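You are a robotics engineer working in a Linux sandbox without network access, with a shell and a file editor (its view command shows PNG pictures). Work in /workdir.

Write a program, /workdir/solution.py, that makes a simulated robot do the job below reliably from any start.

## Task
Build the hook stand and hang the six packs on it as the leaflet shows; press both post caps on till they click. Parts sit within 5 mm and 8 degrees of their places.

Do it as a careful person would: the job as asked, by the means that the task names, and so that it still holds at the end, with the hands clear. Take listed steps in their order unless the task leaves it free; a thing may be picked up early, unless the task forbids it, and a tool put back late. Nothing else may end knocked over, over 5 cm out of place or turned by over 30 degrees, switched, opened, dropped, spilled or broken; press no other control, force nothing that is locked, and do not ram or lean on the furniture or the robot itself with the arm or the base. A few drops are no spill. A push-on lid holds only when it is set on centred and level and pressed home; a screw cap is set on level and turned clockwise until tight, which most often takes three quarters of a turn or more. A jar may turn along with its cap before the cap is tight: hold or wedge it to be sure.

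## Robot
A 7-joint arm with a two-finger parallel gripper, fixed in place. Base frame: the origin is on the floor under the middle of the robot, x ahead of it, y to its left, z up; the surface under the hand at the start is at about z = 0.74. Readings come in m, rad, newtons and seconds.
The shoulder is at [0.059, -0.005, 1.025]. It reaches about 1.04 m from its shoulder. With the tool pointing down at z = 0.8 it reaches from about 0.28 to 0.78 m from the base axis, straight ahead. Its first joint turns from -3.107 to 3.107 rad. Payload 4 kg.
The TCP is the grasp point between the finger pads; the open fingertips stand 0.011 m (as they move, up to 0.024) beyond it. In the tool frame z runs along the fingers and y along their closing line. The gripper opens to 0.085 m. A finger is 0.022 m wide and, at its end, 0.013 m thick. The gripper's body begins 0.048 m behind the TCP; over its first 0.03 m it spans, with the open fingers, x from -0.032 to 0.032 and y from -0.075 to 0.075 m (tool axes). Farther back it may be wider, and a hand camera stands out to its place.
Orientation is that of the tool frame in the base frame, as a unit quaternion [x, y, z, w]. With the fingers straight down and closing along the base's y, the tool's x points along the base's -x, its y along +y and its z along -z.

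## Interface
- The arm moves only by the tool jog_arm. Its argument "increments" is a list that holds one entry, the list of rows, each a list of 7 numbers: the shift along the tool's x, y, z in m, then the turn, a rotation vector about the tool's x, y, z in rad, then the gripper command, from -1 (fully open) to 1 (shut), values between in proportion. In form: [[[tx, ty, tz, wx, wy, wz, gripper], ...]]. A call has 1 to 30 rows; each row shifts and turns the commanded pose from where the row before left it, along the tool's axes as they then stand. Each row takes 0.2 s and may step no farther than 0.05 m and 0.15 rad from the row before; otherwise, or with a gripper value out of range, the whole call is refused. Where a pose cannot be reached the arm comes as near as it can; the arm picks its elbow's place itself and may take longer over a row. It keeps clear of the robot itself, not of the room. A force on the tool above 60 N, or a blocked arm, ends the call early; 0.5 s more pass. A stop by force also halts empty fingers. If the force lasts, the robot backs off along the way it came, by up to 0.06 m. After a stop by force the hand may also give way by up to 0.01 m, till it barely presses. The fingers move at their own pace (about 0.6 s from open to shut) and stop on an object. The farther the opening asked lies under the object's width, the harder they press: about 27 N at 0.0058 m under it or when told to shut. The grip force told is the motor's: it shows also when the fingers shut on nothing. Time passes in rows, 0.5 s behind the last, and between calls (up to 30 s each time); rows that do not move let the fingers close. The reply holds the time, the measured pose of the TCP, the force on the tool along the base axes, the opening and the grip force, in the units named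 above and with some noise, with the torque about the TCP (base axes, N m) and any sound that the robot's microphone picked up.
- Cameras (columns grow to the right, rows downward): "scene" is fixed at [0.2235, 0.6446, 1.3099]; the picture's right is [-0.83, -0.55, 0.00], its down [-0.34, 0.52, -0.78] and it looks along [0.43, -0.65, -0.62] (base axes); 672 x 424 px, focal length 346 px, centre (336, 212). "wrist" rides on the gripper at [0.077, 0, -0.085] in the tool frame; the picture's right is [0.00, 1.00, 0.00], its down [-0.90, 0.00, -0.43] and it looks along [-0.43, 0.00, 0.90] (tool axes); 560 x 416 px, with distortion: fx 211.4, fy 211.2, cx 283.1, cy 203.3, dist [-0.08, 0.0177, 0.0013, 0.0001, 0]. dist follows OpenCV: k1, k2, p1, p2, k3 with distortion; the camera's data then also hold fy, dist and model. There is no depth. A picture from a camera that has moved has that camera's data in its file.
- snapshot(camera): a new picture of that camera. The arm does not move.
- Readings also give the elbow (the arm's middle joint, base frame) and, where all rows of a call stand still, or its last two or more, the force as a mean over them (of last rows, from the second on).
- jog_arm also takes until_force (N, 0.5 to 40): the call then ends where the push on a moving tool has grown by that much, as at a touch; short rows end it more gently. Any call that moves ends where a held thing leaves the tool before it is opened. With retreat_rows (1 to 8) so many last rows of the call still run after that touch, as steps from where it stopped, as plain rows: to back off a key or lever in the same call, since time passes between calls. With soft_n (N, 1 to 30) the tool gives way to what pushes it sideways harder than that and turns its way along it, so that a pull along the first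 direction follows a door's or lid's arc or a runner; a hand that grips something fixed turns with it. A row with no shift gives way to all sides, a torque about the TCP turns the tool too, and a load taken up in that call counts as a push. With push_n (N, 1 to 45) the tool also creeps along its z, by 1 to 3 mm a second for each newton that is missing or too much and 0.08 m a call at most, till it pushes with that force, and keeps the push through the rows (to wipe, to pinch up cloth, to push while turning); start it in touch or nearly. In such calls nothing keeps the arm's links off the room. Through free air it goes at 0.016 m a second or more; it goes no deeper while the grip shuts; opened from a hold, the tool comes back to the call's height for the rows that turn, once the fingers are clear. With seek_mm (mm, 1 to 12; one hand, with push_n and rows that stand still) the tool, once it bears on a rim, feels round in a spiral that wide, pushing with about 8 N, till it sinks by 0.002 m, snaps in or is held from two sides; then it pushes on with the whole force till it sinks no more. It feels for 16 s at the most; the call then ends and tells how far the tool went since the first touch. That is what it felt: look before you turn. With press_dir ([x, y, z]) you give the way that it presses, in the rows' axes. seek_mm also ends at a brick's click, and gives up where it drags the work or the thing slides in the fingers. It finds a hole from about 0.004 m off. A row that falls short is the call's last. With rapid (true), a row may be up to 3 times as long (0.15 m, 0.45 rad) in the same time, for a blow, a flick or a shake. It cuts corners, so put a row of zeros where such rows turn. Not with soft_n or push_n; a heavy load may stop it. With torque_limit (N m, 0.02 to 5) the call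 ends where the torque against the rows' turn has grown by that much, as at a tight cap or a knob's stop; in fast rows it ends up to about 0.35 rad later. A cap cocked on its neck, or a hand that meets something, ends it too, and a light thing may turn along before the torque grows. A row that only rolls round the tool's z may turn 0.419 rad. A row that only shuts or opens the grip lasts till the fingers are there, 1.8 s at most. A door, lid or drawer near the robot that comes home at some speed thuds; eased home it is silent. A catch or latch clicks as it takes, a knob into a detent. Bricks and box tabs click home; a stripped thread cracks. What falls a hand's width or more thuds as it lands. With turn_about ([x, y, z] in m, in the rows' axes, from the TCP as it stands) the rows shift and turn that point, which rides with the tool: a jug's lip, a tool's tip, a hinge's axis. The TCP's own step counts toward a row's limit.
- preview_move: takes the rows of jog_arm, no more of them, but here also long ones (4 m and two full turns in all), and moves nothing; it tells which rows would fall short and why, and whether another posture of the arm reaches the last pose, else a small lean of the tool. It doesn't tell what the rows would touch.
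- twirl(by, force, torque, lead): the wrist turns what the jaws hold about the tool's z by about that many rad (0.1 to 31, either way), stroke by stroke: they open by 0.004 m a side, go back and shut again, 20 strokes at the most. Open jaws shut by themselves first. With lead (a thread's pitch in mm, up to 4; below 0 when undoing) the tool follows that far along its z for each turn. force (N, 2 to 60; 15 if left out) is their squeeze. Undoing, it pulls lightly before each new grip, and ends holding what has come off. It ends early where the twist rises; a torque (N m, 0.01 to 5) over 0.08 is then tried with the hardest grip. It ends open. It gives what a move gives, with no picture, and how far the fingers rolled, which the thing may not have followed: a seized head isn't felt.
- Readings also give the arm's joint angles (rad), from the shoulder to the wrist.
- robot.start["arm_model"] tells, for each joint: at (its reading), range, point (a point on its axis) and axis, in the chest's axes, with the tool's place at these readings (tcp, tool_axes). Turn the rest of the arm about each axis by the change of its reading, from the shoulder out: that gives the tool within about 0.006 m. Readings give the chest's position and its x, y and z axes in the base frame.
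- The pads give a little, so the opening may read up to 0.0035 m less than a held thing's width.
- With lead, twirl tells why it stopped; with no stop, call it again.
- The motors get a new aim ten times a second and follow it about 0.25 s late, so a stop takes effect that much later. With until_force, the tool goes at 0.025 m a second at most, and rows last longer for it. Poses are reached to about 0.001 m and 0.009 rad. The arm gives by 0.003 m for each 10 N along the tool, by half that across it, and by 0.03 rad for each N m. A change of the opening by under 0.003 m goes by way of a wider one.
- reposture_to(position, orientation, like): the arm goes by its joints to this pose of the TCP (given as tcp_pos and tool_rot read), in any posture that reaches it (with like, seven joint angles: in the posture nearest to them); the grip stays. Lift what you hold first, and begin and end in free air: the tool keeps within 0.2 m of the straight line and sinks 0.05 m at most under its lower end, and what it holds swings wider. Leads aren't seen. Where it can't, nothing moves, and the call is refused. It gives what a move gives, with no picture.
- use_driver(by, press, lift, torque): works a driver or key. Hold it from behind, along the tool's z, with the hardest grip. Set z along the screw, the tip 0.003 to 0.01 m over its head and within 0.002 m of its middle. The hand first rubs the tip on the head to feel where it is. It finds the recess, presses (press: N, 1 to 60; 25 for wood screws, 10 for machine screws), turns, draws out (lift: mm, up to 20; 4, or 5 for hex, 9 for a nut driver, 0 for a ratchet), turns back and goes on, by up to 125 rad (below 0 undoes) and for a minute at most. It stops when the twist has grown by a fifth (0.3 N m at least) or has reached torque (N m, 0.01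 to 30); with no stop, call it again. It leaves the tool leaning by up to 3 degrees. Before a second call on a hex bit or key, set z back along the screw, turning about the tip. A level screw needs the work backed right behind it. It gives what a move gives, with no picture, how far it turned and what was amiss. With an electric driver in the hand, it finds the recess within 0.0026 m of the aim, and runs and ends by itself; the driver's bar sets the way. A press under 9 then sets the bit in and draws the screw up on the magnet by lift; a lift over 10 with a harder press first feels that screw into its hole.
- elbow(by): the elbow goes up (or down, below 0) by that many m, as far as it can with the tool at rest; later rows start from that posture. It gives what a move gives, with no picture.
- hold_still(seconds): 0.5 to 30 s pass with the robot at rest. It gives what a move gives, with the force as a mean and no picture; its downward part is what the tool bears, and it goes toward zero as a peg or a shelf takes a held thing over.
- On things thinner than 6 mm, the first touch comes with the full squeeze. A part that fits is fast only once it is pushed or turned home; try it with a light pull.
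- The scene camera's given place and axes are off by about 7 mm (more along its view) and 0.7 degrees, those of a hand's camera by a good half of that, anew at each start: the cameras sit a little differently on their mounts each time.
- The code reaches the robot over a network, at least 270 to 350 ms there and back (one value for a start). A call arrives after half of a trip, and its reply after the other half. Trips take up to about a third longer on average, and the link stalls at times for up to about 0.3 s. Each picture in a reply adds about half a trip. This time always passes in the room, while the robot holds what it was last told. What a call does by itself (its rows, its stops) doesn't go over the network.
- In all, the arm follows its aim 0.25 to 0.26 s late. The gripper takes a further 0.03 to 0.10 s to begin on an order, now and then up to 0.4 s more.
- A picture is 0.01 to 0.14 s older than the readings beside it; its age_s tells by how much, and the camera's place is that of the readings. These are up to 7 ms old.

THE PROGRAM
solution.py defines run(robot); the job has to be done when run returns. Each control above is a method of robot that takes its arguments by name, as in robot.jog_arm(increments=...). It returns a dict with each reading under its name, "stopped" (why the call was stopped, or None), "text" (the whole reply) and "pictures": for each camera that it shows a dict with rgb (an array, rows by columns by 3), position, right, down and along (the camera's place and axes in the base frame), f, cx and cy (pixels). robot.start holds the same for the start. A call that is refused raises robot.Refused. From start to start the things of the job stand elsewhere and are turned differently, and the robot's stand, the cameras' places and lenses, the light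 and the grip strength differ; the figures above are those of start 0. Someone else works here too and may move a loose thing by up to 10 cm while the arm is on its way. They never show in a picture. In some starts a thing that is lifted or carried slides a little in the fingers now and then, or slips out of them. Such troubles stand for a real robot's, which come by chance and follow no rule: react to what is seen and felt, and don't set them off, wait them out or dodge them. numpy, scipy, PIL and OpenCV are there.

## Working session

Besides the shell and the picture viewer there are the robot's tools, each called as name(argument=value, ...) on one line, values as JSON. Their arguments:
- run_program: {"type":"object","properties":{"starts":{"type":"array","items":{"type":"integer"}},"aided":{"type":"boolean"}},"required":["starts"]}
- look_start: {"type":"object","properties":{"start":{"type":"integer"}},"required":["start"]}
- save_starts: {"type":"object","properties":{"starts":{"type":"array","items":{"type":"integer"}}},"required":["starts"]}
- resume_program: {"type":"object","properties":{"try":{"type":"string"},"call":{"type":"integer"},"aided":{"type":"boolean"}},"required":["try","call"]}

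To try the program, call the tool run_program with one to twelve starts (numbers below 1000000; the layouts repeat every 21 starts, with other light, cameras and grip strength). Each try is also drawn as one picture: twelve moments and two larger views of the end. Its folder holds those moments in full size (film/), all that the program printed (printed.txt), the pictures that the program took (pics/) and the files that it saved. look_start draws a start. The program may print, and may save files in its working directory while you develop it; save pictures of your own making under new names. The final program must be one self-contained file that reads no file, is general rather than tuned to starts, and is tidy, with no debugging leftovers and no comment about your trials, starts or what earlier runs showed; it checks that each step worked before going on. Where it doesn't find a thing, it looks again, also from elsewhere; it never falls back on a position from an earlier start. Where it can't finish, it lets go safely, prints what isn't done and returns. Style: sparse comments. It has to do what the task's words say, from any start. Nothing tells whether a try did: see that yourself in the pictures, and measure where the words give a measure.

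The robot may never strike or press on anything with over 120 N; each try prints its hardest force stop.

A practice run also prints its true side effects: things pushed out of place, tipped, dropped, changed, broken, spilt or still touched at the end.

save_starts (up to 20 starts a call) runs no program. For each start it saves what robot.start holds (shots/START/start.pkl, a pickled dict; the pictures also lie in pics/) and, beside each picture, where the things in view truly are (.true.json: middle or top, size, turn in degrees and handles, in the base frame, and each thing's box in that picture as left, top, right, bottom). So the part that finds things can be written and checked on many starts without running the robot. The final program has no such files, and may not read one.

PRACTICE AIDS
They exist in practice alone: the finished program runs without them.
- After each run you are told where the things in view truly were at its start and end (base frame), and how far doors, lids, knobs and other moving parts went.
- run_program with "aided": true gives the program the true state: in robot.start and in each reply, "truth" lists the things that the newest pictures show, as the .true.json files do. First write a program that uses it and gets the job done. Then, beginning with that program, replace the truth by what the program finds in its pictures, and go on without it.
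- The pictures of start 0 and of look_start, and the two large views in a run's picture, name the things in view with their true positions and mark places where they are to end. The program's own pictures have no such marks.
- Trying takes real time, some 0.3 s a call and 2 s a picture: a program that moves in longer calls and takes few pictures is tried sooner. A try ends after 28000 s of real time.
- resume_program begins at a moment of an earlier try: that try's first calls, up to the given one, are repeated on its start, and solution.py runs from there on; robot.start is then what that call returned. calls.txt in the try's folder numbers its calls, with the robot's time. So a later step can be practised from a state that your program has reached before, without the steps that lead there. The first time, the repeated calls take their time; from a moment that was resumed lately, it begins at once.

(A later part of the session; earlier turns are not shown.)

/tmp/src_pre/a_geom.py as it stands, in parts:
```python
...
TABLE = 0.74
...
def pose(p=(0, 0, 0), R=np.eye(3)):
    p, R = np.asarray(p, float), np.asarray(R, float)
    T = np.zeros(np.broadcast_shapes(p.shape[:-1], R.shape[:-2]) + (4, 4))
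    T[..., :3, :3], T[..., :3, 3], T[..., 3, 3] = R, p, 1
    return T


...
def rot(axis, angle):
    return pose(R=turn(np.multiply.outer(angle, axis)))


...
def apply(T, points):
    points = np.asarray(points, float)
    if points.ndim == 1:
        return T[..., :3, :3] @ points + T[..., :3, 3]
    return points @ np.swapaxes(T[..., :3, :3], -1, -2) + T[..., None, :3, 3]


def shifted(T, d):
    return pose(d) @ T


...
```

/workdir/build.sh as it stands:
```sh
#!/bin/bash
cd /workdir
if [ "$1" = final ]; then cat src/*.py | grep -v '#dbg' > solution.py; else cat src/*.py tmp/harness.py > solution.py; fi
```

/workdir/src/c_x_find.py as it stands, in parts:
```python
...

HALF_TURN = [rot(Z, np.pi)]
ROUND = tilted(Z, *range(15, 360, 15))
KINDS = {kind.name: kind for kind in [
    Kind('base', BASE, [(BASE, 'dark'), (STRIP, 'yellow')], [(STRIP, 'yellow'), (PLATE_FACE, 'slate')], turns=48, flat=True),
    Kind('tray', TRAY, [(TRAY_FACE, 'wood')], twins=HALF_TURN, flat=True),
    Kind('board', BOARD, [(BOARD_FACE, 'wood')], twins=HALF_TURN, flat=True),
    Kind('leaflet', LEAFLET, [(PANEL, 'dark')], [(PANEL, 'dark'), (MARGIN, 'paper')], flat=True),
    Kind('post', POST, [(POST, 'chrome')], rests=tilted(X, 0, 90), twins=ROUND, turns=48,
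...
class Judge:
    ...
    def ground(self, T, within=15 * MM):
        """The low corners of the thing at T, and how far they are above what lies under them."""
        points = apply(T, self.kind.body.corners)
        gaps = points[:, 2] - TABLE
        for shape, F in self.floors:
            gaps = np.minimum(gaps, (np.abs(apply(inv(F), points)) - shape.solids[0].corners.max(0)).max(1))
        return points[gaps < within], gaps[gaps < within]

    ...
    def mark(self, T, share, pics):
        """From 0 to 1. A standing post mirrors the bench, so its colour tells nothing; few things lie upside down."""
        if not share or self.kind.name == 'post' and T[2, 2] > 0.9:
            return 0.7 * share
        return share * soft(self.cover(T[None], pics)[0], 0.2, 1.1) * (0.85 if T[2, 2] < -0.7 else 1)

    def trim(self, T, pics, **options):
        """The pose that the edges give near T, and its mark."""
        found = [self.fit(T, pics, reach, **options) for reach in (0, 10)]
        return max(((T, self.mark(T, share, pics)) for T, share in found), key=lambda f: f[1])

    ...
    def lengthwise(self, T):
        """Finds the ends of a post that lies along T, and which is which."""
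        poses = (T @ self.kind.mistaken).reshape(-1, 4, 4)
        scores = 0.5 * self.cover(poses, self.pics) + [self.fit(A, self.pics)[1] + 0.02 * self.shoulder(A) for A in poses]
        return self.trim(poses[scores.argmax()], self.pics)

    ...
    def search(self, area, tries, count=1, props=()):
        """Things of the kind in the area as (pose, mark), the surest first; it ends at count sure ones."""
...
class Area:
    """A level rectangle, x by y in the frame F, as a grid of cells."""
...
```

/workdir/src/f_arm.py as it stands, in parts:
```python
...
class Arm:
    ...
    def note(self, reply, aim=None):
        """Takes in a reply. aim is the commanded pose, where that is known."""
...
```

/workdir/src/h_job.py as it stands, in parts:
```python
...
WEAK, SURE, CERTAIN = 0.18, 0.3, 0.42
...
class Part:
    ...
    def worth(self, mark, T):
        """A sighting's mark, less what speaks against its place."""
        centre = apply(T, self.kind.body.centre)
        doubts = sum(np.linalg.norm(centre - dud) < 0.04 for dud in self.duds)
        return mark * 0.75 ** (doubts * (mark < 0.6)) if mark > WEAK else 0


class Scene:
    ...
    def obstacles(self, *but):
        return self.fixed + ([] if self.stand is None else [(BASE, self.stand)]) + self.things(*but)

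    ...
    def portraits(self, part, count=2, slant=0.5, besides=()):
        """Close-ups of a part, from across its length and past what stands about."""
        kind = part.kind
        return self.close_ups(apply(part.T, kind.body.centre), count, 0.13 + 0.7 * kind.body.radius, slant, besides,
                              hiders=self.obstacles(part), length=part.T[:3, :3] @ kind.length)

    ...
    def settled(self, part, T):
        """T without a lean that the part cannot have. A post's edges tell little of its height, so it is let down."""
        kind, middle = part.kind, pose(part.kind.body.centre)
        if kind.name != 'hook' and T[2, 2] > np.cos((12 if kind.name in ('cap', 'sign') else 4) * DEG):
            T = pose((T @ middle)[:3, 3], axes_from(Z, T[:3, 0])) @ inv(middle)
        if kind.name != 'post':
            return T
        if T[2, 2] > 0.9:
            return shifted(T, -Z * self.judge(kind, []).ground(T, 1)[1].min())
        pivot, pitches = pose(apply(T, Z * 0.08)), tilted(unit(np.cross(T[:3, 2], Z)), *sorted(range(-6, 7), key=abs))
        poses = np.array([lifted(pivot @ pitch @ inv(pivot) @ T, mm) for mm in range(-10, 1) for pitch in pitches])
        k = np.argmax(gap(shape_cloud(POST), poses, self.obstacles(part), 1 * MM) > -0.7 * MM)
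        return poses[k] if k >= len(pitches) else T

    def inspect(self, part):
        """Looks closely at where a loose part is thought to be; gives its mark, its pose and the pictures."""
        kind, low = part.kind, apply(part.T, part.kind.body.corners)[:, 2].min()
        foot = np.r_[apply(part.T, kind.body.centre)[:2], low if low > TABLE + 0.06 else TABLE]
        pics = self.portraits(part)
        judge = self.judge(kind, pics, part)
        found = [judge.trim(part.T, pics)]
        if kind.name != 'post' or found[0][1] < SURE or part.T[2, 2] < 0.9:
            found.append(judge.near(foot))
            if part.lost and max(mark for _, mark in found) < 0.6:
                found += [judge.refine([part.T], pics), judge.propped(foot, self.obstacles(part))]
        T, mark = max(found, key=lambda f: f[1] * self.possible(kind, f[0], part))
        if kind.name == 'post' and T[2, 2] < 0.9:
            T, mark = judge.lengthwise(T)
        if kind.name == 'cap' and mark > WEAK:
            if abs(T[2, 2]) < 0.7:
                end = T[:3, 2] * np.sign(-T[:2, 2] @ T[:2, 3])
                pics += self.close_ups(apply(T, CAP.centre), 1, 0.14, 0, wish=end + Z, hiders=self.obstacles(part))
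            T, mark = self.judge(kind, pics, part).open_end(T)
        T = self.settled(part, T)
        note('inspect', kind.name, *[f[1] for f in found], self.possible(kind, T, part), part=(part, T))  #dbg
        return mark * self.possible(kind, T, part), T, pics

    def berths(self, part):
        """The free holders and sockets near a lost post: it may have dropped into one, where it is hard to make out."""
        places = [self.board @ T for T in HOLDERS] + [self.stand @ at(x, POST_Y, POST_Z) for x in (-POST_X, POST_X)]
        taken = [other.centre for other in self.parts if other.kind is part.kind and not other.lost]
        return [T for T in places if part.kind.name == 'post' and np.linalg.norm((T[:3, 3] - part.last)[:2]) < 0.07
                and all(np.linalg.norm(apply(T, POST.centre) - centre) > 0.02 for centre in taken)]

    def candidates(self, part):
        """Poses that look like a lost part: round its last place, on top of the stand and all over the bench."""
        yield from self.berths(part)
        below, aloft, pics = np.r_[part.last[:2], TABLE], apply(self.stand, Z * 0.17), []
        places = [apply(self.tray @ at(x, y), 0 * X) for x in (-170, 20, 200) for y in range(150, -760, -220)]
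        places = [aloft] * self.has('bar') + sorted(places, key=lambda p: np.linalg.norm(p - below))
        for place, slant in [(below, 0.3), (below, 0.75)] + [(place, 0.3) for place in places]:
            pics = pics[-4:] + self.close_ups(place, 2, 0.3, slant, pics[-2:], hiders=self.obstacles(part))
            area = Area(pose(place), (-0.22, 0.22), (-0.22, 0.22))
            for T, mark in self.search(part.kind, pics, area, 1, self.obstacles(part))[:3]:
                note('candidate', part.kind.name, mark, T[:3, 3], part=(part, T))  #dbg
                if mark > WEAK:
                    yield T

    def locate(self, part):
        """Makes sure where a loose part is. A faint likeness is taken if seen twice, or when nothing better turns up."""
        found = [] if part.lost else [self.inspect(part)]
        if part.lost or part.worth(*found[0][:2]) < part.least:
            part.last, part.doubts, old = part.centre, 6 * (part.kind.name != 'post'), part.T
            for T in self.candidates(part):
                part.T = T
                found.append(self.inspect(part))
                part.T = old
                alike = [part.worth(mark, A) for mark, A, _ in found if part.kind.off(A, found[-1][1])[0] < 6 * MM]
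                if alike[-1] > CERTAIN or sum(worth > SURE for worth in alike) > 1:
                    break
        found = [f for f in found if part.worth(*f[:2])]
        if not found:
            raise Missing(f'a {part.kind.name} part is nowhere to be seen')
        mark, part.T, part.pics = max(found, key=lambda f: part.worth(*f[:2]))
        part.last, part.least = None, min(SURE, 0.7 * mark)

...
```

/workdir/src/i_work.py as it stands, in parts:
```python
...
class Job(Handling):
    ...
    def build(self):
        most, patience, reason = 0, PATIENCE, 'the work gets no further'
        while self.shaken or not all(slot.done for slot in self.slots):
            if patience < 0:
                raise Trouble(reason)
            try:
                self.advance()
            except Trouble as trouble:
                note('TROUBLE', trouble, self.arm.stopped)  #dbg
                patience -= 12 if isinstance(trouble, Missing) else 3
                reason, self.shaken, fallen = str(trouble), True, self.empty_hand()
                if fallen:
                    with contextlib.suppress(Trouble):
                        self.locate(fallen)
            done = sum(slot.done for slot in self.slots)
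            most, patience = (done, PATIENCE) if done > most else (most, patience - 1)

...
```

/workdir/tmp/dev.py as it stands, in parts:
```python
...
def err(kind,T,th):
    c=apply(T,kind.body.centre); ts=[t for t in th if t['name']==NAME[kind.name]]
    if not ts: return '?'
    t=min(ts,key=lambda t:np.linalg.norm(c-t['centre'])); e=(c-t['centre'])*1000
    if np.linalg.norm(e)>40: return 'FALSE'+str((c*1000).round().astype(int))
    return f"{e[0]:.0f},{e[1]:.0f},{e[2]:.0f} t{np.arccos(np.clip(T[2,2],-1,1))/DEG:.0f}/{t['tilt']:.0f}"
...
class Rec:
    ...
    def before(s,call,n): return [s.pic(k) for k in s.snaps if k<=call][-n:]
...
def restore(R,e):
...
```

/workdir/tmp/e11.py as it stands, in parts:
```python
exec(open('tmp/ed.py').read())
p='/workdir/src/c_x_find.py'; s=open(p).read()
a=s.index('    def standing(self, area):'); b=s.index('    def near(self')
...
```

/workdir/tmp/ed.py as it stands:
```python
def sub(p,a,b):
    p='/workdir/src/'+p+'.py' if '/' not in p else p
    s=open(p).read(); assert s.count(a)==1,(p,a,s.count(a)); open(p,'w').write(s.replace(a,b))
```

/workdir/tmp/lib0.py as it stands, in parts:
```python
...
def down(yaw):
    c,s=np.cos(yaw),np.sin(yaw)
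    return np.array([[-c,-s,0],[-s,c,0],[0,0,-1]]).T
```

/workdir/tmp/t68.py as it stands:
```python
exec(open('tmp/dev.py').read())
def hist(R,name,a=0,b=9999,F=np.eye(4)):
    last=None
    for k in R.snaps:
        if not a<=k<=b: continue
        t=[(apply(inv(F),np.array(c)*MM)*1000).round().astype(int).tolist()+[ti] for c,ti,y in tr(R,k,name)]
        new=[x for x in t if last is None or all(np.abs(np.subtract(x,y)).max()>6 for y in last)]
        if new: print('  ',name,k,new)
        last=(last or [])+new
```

```bash
cd /workdir && cat src/f_arm.py && cat tmp/harness.py && cat tmp/ed.py && cat tmp/t98.py
```

```text
# ---------------------------------------------------------------- the arm

class Trouble(Exception):
    """A step did not go as planned."""


class NoWay(Trouble):
    """The arm cannot get there from where it is."""


class Missing(Trouble):
    """A search of the whole bench has not found the thing."""


MAST = [(bulk(upright(-55, 165, (740, 1700), 78)), np.eye(4))]
COLUMN = MAST + [(bulk(upright(60, 0, (740, 1080), 55), box((-130, 140), 130, (680, 745))), np.eye(4))]
GIVE = 0.3 * MM
WAYS = np.array([Z] + [turn(Z * k * 2 * np.pi / n) @ turn(Y * slant) @ Z
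                       for slant, n in ((0.26, 4), (0.52, 8), (0.8, 8)) for k in range(n)])


class Arm:
    def __init__(self, robot, obstacles, clutter, hazard):
        self.robot, self.obstacles, self.clutter, self.hazard = robot, obstacles, clutter, hazard
        self.kin = Kinematics(robot.start)
        self.lens = Lens()
        self.command, self.load, self.clicked, self.bias = -1.0, None, False, np.zeros(3)
        self.note(robot.start)

    def note(self, reply, aim=None):
        """Takes in a reply. aim is the commanded pose, where that is known."""
        self.reply, self.stopped = reply, reply['stopped']
        self.T = pose(reply['tcp_pos'] + self.bias, Rotation.from_quat(reply['tool_rot']).as_matrix())
        self.q = np.array(reply['joint angles'])
        self.opening = reply['opening'] / MM
        self.force = np.array(reply['contact_force'])
        self.aim = shifted(self.T, -self.force * GIVE) if aim is None or self.stopped else aim
        self.clicked = self.clicked or 'snap' in str(reply.get('heard'))
        if self.load and self.opening < 1:
            self.load = None
            raise Trouble('the part left the fingers')
        return reply

    def jog(self, rows, **options):
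        aim = None if 'push_n' in options else functools.reduce(np.matmul, untwist(np.array(rows)), self.aim)
        try:
            self.note(self.robot.jog_arm(increments=[[[*map(float, row), self.command] for row in rows]], **options), aim)
        except self.robot.Refused as refusal:
            raise Trouble(f'a move was refused: {refusal}') from None

    def follow(self, poses, **options):
        """Runs through the poses, one a row; says whether it got to the end."""
        rows = [twist(inv(a) @ b) for a, b in zip([self.aim, *poses], poses)]
        for k in range(0, len(rows), 30):
            self.jog(rows[k:k + 30], **options)
            if self.stopped:
                return False
        return True

    def line(self, *goals, step=0.025, **options):
        poses = [self.aim]
        for goal in goals:
            far, angle = apart(poses[-1], goal)
            poses += list(between(poses[-1], goal, int(max(far / step, angle / 0.1)) + 1))
        return self.follow(poses[1:], **options)

    def settle(self, goal, points=((0, 0, 0),), within=0.7 * MM):
        """Trims the pose till the given points of the tool are where the goal puts them."""
        for _ in range(2):
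            if np.linalg.norm(apply(self.T, points) - apply(goal, points), axis=1).max() < within:
                break
            self.jog([0.7 * twist(inv(self.T) @ goal), np.zeros(6)])

    def ease(self):
        """Gives way to what pushes on the tool."""
        for _ in range(4):
            if np.linalg.norm(self.force) > 3:
                self.line(shifted(self.aim, self.force * GIVE))

    def fingers(self, opening):
        self.command = float(np.clip(1 - opening / 42.5, -1, 1))
        self.jog(np.zeros((1, 6)))

    def pause(self):
        self.note(self.robot.hold_still(seconds=0.5), self.aim)

    def look(self):
        self.pause()
        pic = Picture(self.robot.snapshot(camera='wrist')['pictures']['wrist'], self.lens, self.opening)
        error = pic.tool[:3, 3] - self.T[:3, 3]
        self.bias, self.T, self.aim = self.bias + error, shifted(self.T, error), shifted(self.aim, error)
        return pic

    def body_gap(self, T, things, enough, opening=None):
        least = gap(hand_cloud(self.opening if opening is None else opening), T, things, enough)
        if self.load:
            least = np.minimum(least, gap(shape_cloud(self.load[0]), T @ self.load[1], things, enough))
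        return least

    def room(self, q, enough=20 * MM):
        """The least gap between the room and the arm, the hand and its load, for each set of angles."""
        things = self.obstacles()
        T, joints, _ = self.kin.forward(q)
        return np.minimum(arm_gap(joints, things + MAST), self.body_gap(T, things + COLUMN, enough))

    def sweep(self, a, b):
        return a + np.linspace(0, 1, int(np.abs(b - a) @ [45, 45, 25, 35, 15, 20, 8]) + 3)[:, None] * (b - a)

    def free(self, a, b, margin):
        """Whether the straight join keeps its distance from all that is known and, but for its ends, stays high."""
        q = self.sweep(a, b)
        T = self.kin.forward(q)[0]
        ends = [(k, np.linalg.norm(T[:, :3, 3] - T[k, :3, 3], axis=1), np.linalg.norm(T[:, :2, 3] - T[k, :2, 3], axis=1))
                for k in (0, -1)]
        over = self.body_gap(T, self.clutter(), 1 * MM)
        if (over < np.minimum.reduce([0 * over] + [over[k] - 10 * MM + 1.0 * aside for k, _, aside in ends])).any():
            return False
        least = self.room(q, margin)
        need = np.minimum.reduce([np.full(len(q), margin)] + [least[k] - 1 * MM + 0.25 * far for k, far, _ in ends])
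        return bool((least >= need - 1e-9).all())

    def lifts(self, q):
        """Postures over and behind the one given, and one high in the open."""
        T = self.kin.forward(q[None])[0][0]
        inward = -unit(T[:3, 3] * [1, 1, 0]) * max(np.hypot(*T[:2, 3]) - 0.42, 0)
        poses = np.array([shifted(T, Z * up + inward * share) for up, share in
                          ((0.05, 0), (0.12, 0), (0.2, 0), (0.08, 0.3), (0.16, 0.5), (0.22, 0.9))]
                         + [T @ at(z=-50), shifted(T @ at(z=-70), Z * 0.07)])
        near, reached = self.kin.solve(poses, np.tile(q, (len(poses), 1)), 10, relax=False)
        return [*near[reached & (np.abs(near - q).max(1) < 1.3)], np.array([heading(T[:3, 3]), 0.1, 0, 1.55, 0, 1.15, q[6]])]

    def escape(self, q):
        """Postures that work their way from q up into the open, found by trial."""
        chain = [q]
        for _ in range(8):
            T, x = self.kin.forward(chain[-1][None])[0][0], RANDOM.normal(size=(40, 6)) * np.repeat([0.03, 0.15], 3)
            near, reached = self.kin.solve(pose(T[:3, 3] + x[:, :3] + 0.02 * Z, turn(x[:, 3:]) @ T[:3, :3]),
                                           chain[-1] + RANDOM.normal(size=(40, 7)) * 0.1, 10, relax=False)
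            worth = np.where(reached, 3 * self.room(near, 0.05) + x[:, 2] - 0.03 * self.kin.strain(near), -np.inf)
            chain += itertools.islice((near[k] for k in np.argsort(-worth)[:10] if self.free(chain[-1], near[k], 4 * MM)), 1)
        return chain[1:]

    def link(self, nodes, margin):
        """The shortest chain of free joins from the first of the postures to the second, or None."""
        nodes = np.array(nodes)
        nodes = nodes[(self.room(nodes) > 3 * MM) | (np.arange(len(nodes)) < 2)]
        cost, checked = np.abs(nodes[:, None] - nodes) @ [1, 1, 0.5, 1, 0.3, 0.4, 0.1], set()
        if self.load:
            s = np.array([0.1, 0.3, 0.5, 0.7, 0.9])[:, None, None, None]
            T = self.kin.forward((nodes[:, None] * s + nodes * (1 - s)).reshape(-1, 7))[0]
            cost *= 1 + self.hazard(apply(T @ self.load[1], self.load[0].centre)).reshape(-1, *cost.shape).mean(0)
        cost += 0.7
        while True:
            far, before = csgraph.dijkstra(cost, indices=1, return_predecessors=True)
            if not np.isfinite(far[0]):
                return None
            chain = [0]
            while chain[-1] != 1:
                chain.append(before[chain[-1]])
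            for a, b in zip(chain, chain[1:]):
                if (a, b) not in checked and not self.free(nodes[a], nodes[b], margin):
                    cost[a, b] = cost[b, a] = np.inf
                    break
                checked.add((a, b))
            else:
                return nodes[chain[1:]]

    def route(self, goal):
        nodes = [self.q, goal, *self.lifts(self.q), *self.lifts(goal)]
        for margin, trials in ((25, 0), (10, 0), (10, 1), (4, 1)):
            for q in (self.q, goal) * trials:
                nodes += self.escape(q)
            chain = self.link(nodes, margin * MM)
            if chain is not None:
                return chain
        raise NoWay('no free way for the arm')

    def swing(self, goal, depth=0):
        """Goes by the joints, in as many stretches as the controller needs to take it straight."""
        T = self.kin.forward(self.sweep(self.q, goal))[0]
        p, middle = T[:, :3, 3], (self.q + goal) / 2
        chord = unit(p[-1] - p[0])
        off = np.linalg.norm(p - p[0] - np.outer(np.clip((p - p[0]) @ chord, 0, np.linalg.norm(p[-1] - p[0])), chord), axis=1)
        if depth > 2 or off.max() < 0.15 and p[:, 2].min() > p[[0, -1], 2].min() - 0.035:
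            try:
                self.note(self.robot.reposture_to(position=(p[-1] - self.bias).tolist(), like=goal.tolist(),
                                                  orientation=Rotation.from_matrix(T[-1, :3, :3]).as_quat().tolist()), T[-1])
            except self.robot.Refused:
                if depth > 1:
                    raise NoWay('the arm found no way') from None
            else:
                if self.stopped:
                    raise Trouble('the arm was stopped on its way')
                return
        self.swing(middle, depth + 1)
        self.swing(goal, depth + 1)

    def travel(self, goal):
        for q in self.route(goal):
            self.swing(q)

    def approach(self, T, q):
        """Travels to the pose T, in a posture like q."""
        near, reached = self.kin.solve(T[None], q[None], 10, relax=False)
        if not reached[0]:
            raise Trouble('a pose is out of reach')
        self.travel(near[0])

    def choose(self, poses, costs, margin=15 * MM):
        """The cheapest of the poses that is reached with room to spare, and its angles."""
        q, cost = self.kin.postures(poses, self.q)
        cost = cost + np.asarray(costs)[:, None]
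        order = [k for k in np.argsort(cost, axis=None) if np.isfinite(cost.flat[k])]
        for s in range(0, len(order), 12):
            some = q.reshape(-1, 7)[order[s:s + 12]]
            good = np.nonzero(self.room(some, margin) >= margin)[0]
            if len(good):
                return order[s + good[0]] // q.shape[1], some[good[0]]
        return None, None

    def view(self, target, distance, wish=Z, slant=0.0, roll=None, besides=(), hiders=(), length=0 * X):
        """Takes a picture of target from about that far and from the way wished, unlike the pictures besides.

        Gives None where the camera cannot get there.
        """
        if not self.load and self.opening < 80 and self.body_gap(self.T[None], self.obstacles(), 10 * MM, 85)[0] > 8 * MM:
            self.fingers(85)
        inward = heading(-target)
        poses, costs = [], []
        for way in WAYS @ turn(Z * inward).T:
            cost = 2.5 * abs(np.arccos(min(way @ unit(wish), 1)) - slant) + 4 * abs(way[:2] @ length[:2])
            cost += sum(4 * np.exp(-(np.linalg.norm(way - unit(pic.T[:3, 3] - target)) / 0.5) ** 2) for pic in besides)
            around = target + 0.012 * np.array([X, -X, Y, -Y, Z])
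            cost += sum(3 * shape.blocks(apply(inv(T), target + way * distance), apply(inv(T), around)).mean() for shape, T in hiders)
            for spin, scale in itertools.product(np.arange(-3, 5) * np.pi / 4, (1, 1.25, 1.6)):
                yaw = (inward if roll is None else roll) + spin
                poses.append(pose(target + way * distance * scale, axes_from(-way, np.array([-np.sin(yaw), np.cos(yaw), 0]))))
                costs.append(cost + (0.2 if roll is None else 1.0) * abs(spin) + 3 * (scale - 1))
        poses = np.array(poses) @ rot(X, -0.1) @ inv(MOUNT)
        costs = np.array(costs) + 60 * np.maximum(-self.body_gap(poses, self.clutter(), 1 * MM), 0)
        for _ in range(4):
            k, q = self.choose(poses, costs, 22 * MM)
            if k is None:
                break
            try:
                self.travel(q)
                return self.look()
            except NoWay:
                costs[np.linalg.norm(poses[:, :3, 3] - poses[k, :3, 3], axis=1) < 0.06] += 10
        note('no view', target)  #dbg
        return None


import pickle, time, traceback
_LOG, _CALLS, _EVENTS, _run = None, [], [], run
NAME={'base':'hook stand base','post':'stand post','bar':'notched bar','cap':'post cap','hook':'display hook','sign':'header sign','blue':'rim block pack','orange':'drain powder pack','green':'camphor tablet pack'}
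def _fmt(v):
    if isinstance(v,np.ndarray): return '['+' '.join(f'{x:.1f}' if np.abs(v).max()>1.5 else f'{x:.3f}' for x in v.ravel())+']'
    if isinstance(v,(float,np.floating)): return f'{v:.2f}'
    return str(v).replace('\n',' | ')
def note(*a,part=None,dump=None):
    extra=''; last=_CALLS[-1][2] if _CALLS else {}
    if part is not None and last.get('truth') is not None:
        c=apply(part[1],part[0].kind.body.centre); ts=[t for t in last['truth'] if t['name']==NAME[part[0].kind.name]]
        if ts:
            t=min(ts,key=lambda t:np.linalg.norm(c-t['centre'])); e=(c-t['centre'])*1000
            extra=f" <err {e[0]:.1f},{e[1]:.1f},{e[2]:.1f} t{np.arccos(np.clip(part[1][2,2],-1,1))/DEG:.0f}/{t['tilt']:.0f}>"
    j=_JOB[0] if _JOB else None
    if j is not None:
        _EVENTS.append(dict(what=a[0],call=len(_CALLS),fix=j.arm.lens.fix,gain=j.arm.lens.gain,stand=j.stand,top=j.top,tray=j.tray,board=j.board,leaflet=j.leaflet,
            parts=[(p.kind.name,p.T,j.slots.index(p.slot) if p.slot else None,p is j.held,p.last) for p in j.parts],load=j.arm.load and j.arm.load[1],T=j.arm.T.copy(),q=j.arm.q,
            part=part and (part[0].kind.name,part[1],j.parts.index(part[0]) if part[0] in j.parts else None)))
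    if _LOG: print(len(_CALLS),f"{_now():.0f}s",f'c{time.process_time():.0f}',f'w{(time.time()-_T0)/60:.0f}',*map(_fmt,a),extra,file=_LOG,flush=True)
_JOB=[]; _N=[0]; _T0=time.time(); _LIMIT=50
_init=Job.__init__
def _init2(self,robot): _init(self,robot); _JOB[:]=[self]
Job.__init__=_init2
import random
_ODDS={'post':.6,'bar':.3,'cap':.45,'hook':.45,'pack':.4,'sign':.4}
_WANT={k for k,p in _ODDS.items() if random.SystemRandom().random()<p}
def _stage(r,k):
    j=_JOB[0]; R=random.SystemRandom()
    if not (j.held and j.arm.load): return
    name=j.held.kind.name; name=name if name in _ODDS else 'pack'
    if name not in _WANT or R.random()>(0.6 if name in ('bar','sign') else 0.3): return
    q=j.arm.q+R.uniform(.1,.8)*(np.array(k['like'])-j.arm.q); T=j.arm.kin.forward(q[None])[0][0]
    try: r.reposture_to(position=T[:3,3].tolist(),like=q.tolist(),orientation=Rotation.from_matrix(T[:3,:3]).as_quat().tolist())
    except r.Refused: return
    _WANT.discard(name); note('STAGED',name,apply(inv(j.tray),T[:3,3])*1000)
    r.jog_arm(increments=[[[0.0]*6+[float(np.clip(1-(j.arm.opening+25)/42.5,-1,1))]]*4])
    return r.jog_arm(increments=[[[0.0]*6+[1.0]]])
class _Rec:
    def __init__(s,r): s.r,s.start,s.Refused=r,r.start,r.Refused
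    def __getattr__(s,name):
        def call(**k):
            if time.time()-_T0>_LIMIT*60: raise RuntimeError('wall clock')
            try: out=name=='reposture_to' and _stage(s.r,k) or getattr(s.r,name)(**k)
            except s.Refused as e:
                _CALLS.append((name,k,dict(refused=str(e),time_s=_CALLS[-1][2].get('time_s',0) if _CALLS else 0))); raise
            keep=dict(out); keep['pictures']={c:{**p,'rgb':cv2.imencode('.png',np.ascontiguousarray(p['rgb']))[1]} for c,p in (out.get('pictures') or {}).items()}
            if keep['pictures']:
                with open(f'pics{_N[0]//60}.bin','ab') as f: pickle.dump((len(_CALLS),keep['pictures']),f)
                _N[0]+=1; keep['pictures']={}
            _CALLS.append((name,k,keep))
            if out.get('heard') and 'snap' not in str(out['heard']) or out.get('stopped') and 'as much as was asked' not in out['stopped']: note('!!',name,out.get('heard'),out.get('stopped'))
            return out
        return call
def run(robot):
    global _LOG
    _LOG=open('log.txt','w')
    try: _run(_Rec(robot))
    except Exception: traceback.print_exc(file=_LOG); print(traceback.format_exc()[-200:])
    finally:
        import resource; note('end','MB',resource.getrusage(0).ru_maxrss//1024); _LOG.flush()
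        b=pickle.dumps(dict(start=dict(robot.start),calls=_CALLS,events=_EVENTS))
        for k in range(0,len(b),30000000): open(f'rec{k//30000000}.part','wb').write(b[k:k+30000000])
def _now(): return max([c[2].get('time_s',0) for c in _CALLS[-3:]]+[0])
def sub(p,a,b):
    p='/workdir/src/'+p+'.py' if '/' not in p else p
    s=open(p).read(); assert s.count(a)==1,(p,a,s.count(a)); open(p,'w').write(s.replace(a,b))
exec(open('tmp/t68.py').read())
run=sys.argv[1]; R=Rec(run); K=KINDS['post']
for c in map(int,sys.argv[2:]):
    e=[e for e in R.events if e['call']<=c][-1]; j=restore(R,e)
    for p in j.parts:
        if p is j.held or p.lost: p.T=None; p.last=p.last if p.lost else j.arm.T[:3,3]; part=p
    j.held=j.arm.load=None
    for n in (2,4):
        pics=R.before(c,n); t0=time.time(); J=j.judge(K,pics); ne=len(J.crossings()[0])
        T,m=J.standing(Area(pose(np.r_[part.last[:2],TABLE]),(-.22,.22),(-.22,.22)))
        print(c,n,'hyp',ne,round(time.time()-t0,1),'s mark',round(m,2),'share',round(J.fit(T,pics)[1],2),'cover',J.cover(T[None],pics).round(2),err(K,T,pics[-1].truth))
```

```bash
cd /workdir && cp -r src tmp/src_bak12 && python3 - <<'E'
exec(open('tmp/ed.py').read())
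sub('c_x_find',"HALF_TURN = [rot(Z, np.pi)]\n","STEEP = 0.55\nHALF_TURN = [rot(Z, np.pi)]\n")
sub('c_x_find','''A standing post mirrors the bench, so its colour tells nothing; few things lie upside down."""
        if not share or self.kind.name == 'post' and T[2, 2] > 0.9:''','''A steep post mirrors the bench, so its colour tells nothing; few things lie upside down."""
        if not share or self.kind.name == 'post' and T[2, 2] > STEEP:''')
sub('h_job','''        if T[2, 2] > 0.9:
            return shifted(T, -Z * self.judge(kind, []).ground(T, 1)[1].min())''','''        if T[2, 2] > STEEP:
            return T @ pose(-Z * self.judge(kind, []).ground(T, 1)[1].min() / T[2, 2])''')
sub('h_job','''        if kind.name == 'post' and T[2, 2] < 0.9:
            T, mark = judge.lengthwise(T)''','''        if kind.name == 'post' and T[2, 2] < STEEP:
            T, mark = judge.lengthwise(T)''')
sub('h_job','''        """Poses that look like a lost part: round its last place, on top of the stand and all over the bench."""
        yield from self.berths(part)
        below, aloft, pics = np.r_[part.last[:2], TABLE], apply(self.stand, Z * 0.17), []''','''        """Poses that look like a lost part: round its last place, on top of the stand and all over the bench.

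        Faint likenesses away from its last place come last.
        """
        yield from self.berths(part)
        below, aloft, pics, faint = np.r_[part.last[:2], TABLE], apply(self.stand, Z * 0.17), [], []''')
sub('h_job','''                if mark > WEAK:
                    yield T
''','''                if mark > (WEAK if place is below else SURE):
                    yield T
                elif mark > WEAK:
                    faint.append((T, mark))
        yield from (T for T, _ in sorted(faint, key=lambda f: -f[1])[:10])
''')
sub('h_job','''    def inspect(self, part):
        """Looks closely''','''    def inspect(self, part, besides=()):
        """Looks closely''')
sub('h_job','''        pics = self.portraits(part)
        judge = self.judge(kind, pics, part)
        found = [judge.trim(part.T, pics)]''','''        pics = self.portraits(part, besides=besides)
        judge = self.judge(kind, pics, part)
        found = [judge.trim(part.T, pics)]''')
sub('h_job','''                found.append(self.inspect(part))
                part.T = old
''','''                found.append(self.inspect(part))
                if SURE < part.worth(*found[-1][:2]) < CERTAIN:
                    _, part.T, pics = found[-1]
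                    found.append(self.inspect(part, pics))
                part.T = old
''')
sub('h_job','''                if alike[-1] > CERTAIN or sum(''','''                if max(alike) > CERTAIN or sum(''')
sub('i_work','''            except Trouble as trouble:
                note('TROUBLE', trouble, self.arm.stopped)  #dbg''','''            except (Trouble, ValueError) as trouble:
                note('TROUBLE', trouble, self.arm.stopped, *[traceback.format_exc()] * isinstance(trouble, ValueError))  #dbg''')
sub('i_work','''    except Trouble as trouble:
        print(f'Stopped''','''    except Exception as trouble:
        note('STOPPED', traceback.format_exc())  #dbg
        print(f'Stopped''')
sub('i_work','''    except Trouble as trouble:
        print(f'The hand could''','''    except Exception as trouble:
        print(f'The hand could''')
E
./build.sh; export OMP_NUM_THREADS=1 OPENBLAS_NUM_THREADS=1; grep -n "post\|STAGED\|TROUBLE" runs/019_start149/log.txt | head -30
```

```text
17:50 112s c25 w3 --- a post 
18:60 154s c29 w3 inspect post 0.51 True  <err 0.2,-1.2,-0.1 t0/0>
19:60 154s c29 w3 neighbour post 0.52 0.18  <err -0.2,-1.4,-0.0 t0/0>
21:60 154s c33 w3 plan post 0.18 0 False 78 0.09 
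22:65 168s c34 w4 pick post 0 0.72 [1.2 16.5] [-0.0 0.1 -0.3 1.6 -0.9 -29.1]  <err 0.1,-1.3,-0.3 t0/0>
27:90 218s c36 w4 sight post 0.45 0.84 0.15 [-0.8 -0.5 -0.4 0.0 2.6 0.0]  <err -0.4,-0.2,0.2 t0/0>
28:90 218s c36 w4 --- a post 
29:98 236s c39 w4 inspect post 0.50 True  <err -0.1,-1.8,-0.1 t0/0>
31:98 236s c44 w5 plan post 0.18 0 False 74 0.09 
32:103 250s c45 w5 pick post 0 0.77 [1.3 20.7] [-0.0 0.2 -0.2 -0.7 1.3 47.9]  <err 0.0,-1.5,-0.2 t0/0>
34:107 259s c45 w5 STAGED post [23.8 -644.9 241.3] 
35:108 263s c45 w5 TROUBLE the part left the fingers None 
36:119 288s c47 w6 inspect post 0.18 0.00 0.00 0.40 True  <err -44.9,29.1,-15.2 t61/25>
37:126 301s c49 w6 candidate post 0.52 [0.550 -0.112 0.753]  <err -37.7,103.6,-79.7 t86/25>
38:134 318s c52 w6 inspect post 0.00 0.20 0.00 0.22 True  <err -28.7,59.7,-9.2 t38/25>
39:134 318s c52 w6 candidate post 0.26 [0.504 -0.199 0.749]  <err 2.8,25.9,6.2 t6/25>
40:142 334s c53 w7 inspect post 0.18 0.00 0.25 0.28 True  <err -12.1,32.1,0.1 t25/25>
41:150 352s c59 w7 candidate post 0.27 [0.459 -0.211 0.749]  <err -33.1,21.1,6.8 t5/25>
42:156 369s c60 w7 inspect post 0.21 0.20 0.23 0.11 True  <err -18.1,12.6,6.0 t10/25>
43:156 369s c60 w7 candidate post 0.19 [0.310 -0.341 0.748]  <err -181.8,-21.6,-85.0 t86/25>
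44:164 390s c63 w8 inspect post 0.01 0.09 0.03 0.09 True  <err -188.4,18.7,-84.7 t91/25>
45:164 390s c63 w8 candidate post 0.17 [0.722 -0.099 0.743]  <err 230.7,118.0,1.2 t4/25>
46:171 410s c69 w8 candidate post 0.24 [0.461 -0.211 0.749]  <err -32.5,21.1,6.8 t5/25>
47:178 432s c71 w8 inspect post 0.22 0.28 0.25 0.29 True  <err 2.9,18.8,-35.8 t61/25>
48:178 432s c71 w8 candidate post 0.17 [0.305 -0.172 0.756]  <err -182.6,-45.8,-85.7 t92/25>
49:184 448s c77 w9 candidate post 0.24 [0.728 -0.006 0.741]  <err 119.1,-189.3,-7.8 t7/0>
50:192 470s c79 w9 inspect post 0.23 0.29 0.28 0.14 True  <err 121.2,-150.8,-7.7 t6/0>
51:192 470s c79 w9 candidate post 0.23 [0.497 -0.227 0.749]  <err -0.5,-0.4,6.9 t5/25>
52:200 484s c80 w9 inspect post 0.23 0.00 0.33 0.22 True  <err 2.5,13.4,6.1 t9/25>
53:200 484s c80 w9 candidate post 0.18 [0.307 -0.142 0.762]  <err -182.7,-15.5,-82.3 t93/25>
```

```bash
cd /workdir && export OMP_NUM_THREADS=1 OPENBLAS_NUM_THREADS=1; cat > tmp/t99.py <<'E'
exec(open('tmp/t68.py').read())
run=sys.argv[1]; R=Rec(run); K=KINDS['post']
c0=int(sys.argv[2])
e=[e for e in R.events if e['call']<=c0][-1]; j=restore(R,e)
for p in j.parts:
    if p is j.held or p.lost: p.T=None; p.last=p.last if p.lost else j.arm.T[:3,3]; part=p
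j.held=j.arm.load=None
pics=R.before(c0,2)
found=j.search(K,pics,Area(pose(np.r_[part.last[:2],TABLE]),(-.22,.22),(-.22,.22)),1,j.obstacles(part))
for T,m in found: print('cand',round(m,2),err(K,T,pics[-1].truth))
for c in map(int,sys.argv[3:]):
    pics=R.before(c,2); j.portraits=lambda *a,**k: pics
    for T,m in found[:2]:
        part.T=T; m,T,_=j.inspect(part); print(c,'inspect',round(m,2),err(K,T,pics[-1].truth))
E
python3 tmp/t99.py 019_start149 126 142 156 200 2>&1 | tail -20
```

```text
cand 0.52 FALSE[522 -74 786]
cand 0.5 -0,-1,0 t25/25
cand 0.22 FALSE[ 457 -116  761]
142 inspect 0.19 FALSE[508 -49 844]
142 inspect 0.53 -0,-0,0 t25/25
156 inspect 0.53 FALSE[499 148 755]
156 inspect 0.5 -0,-1,-0 t25/25
200 inspect 0.0 FALSE[493  21 758]
200 inspect 0.49 -0,-1,0 t25/25
```

```bash
cd /workdir && sed -i "s/^_ODDS=.*/_ODDS={'post':.45,'bar':.25,'cap':.35,'hook':.45,'pack':.4,'sign':.35}/" tmp/harness.py && ./build.sh && python3 -c "import ast;ast.parse(open('solution.py').read())" && rm -rf tmp/src_bak12 && cp -r src tmp/src_bak12 && df -h /workdir | tail -1 && du -sh runs
```

```text
/dev/vda        252G  9.7G   72G  12% /
8.1G	runs
```

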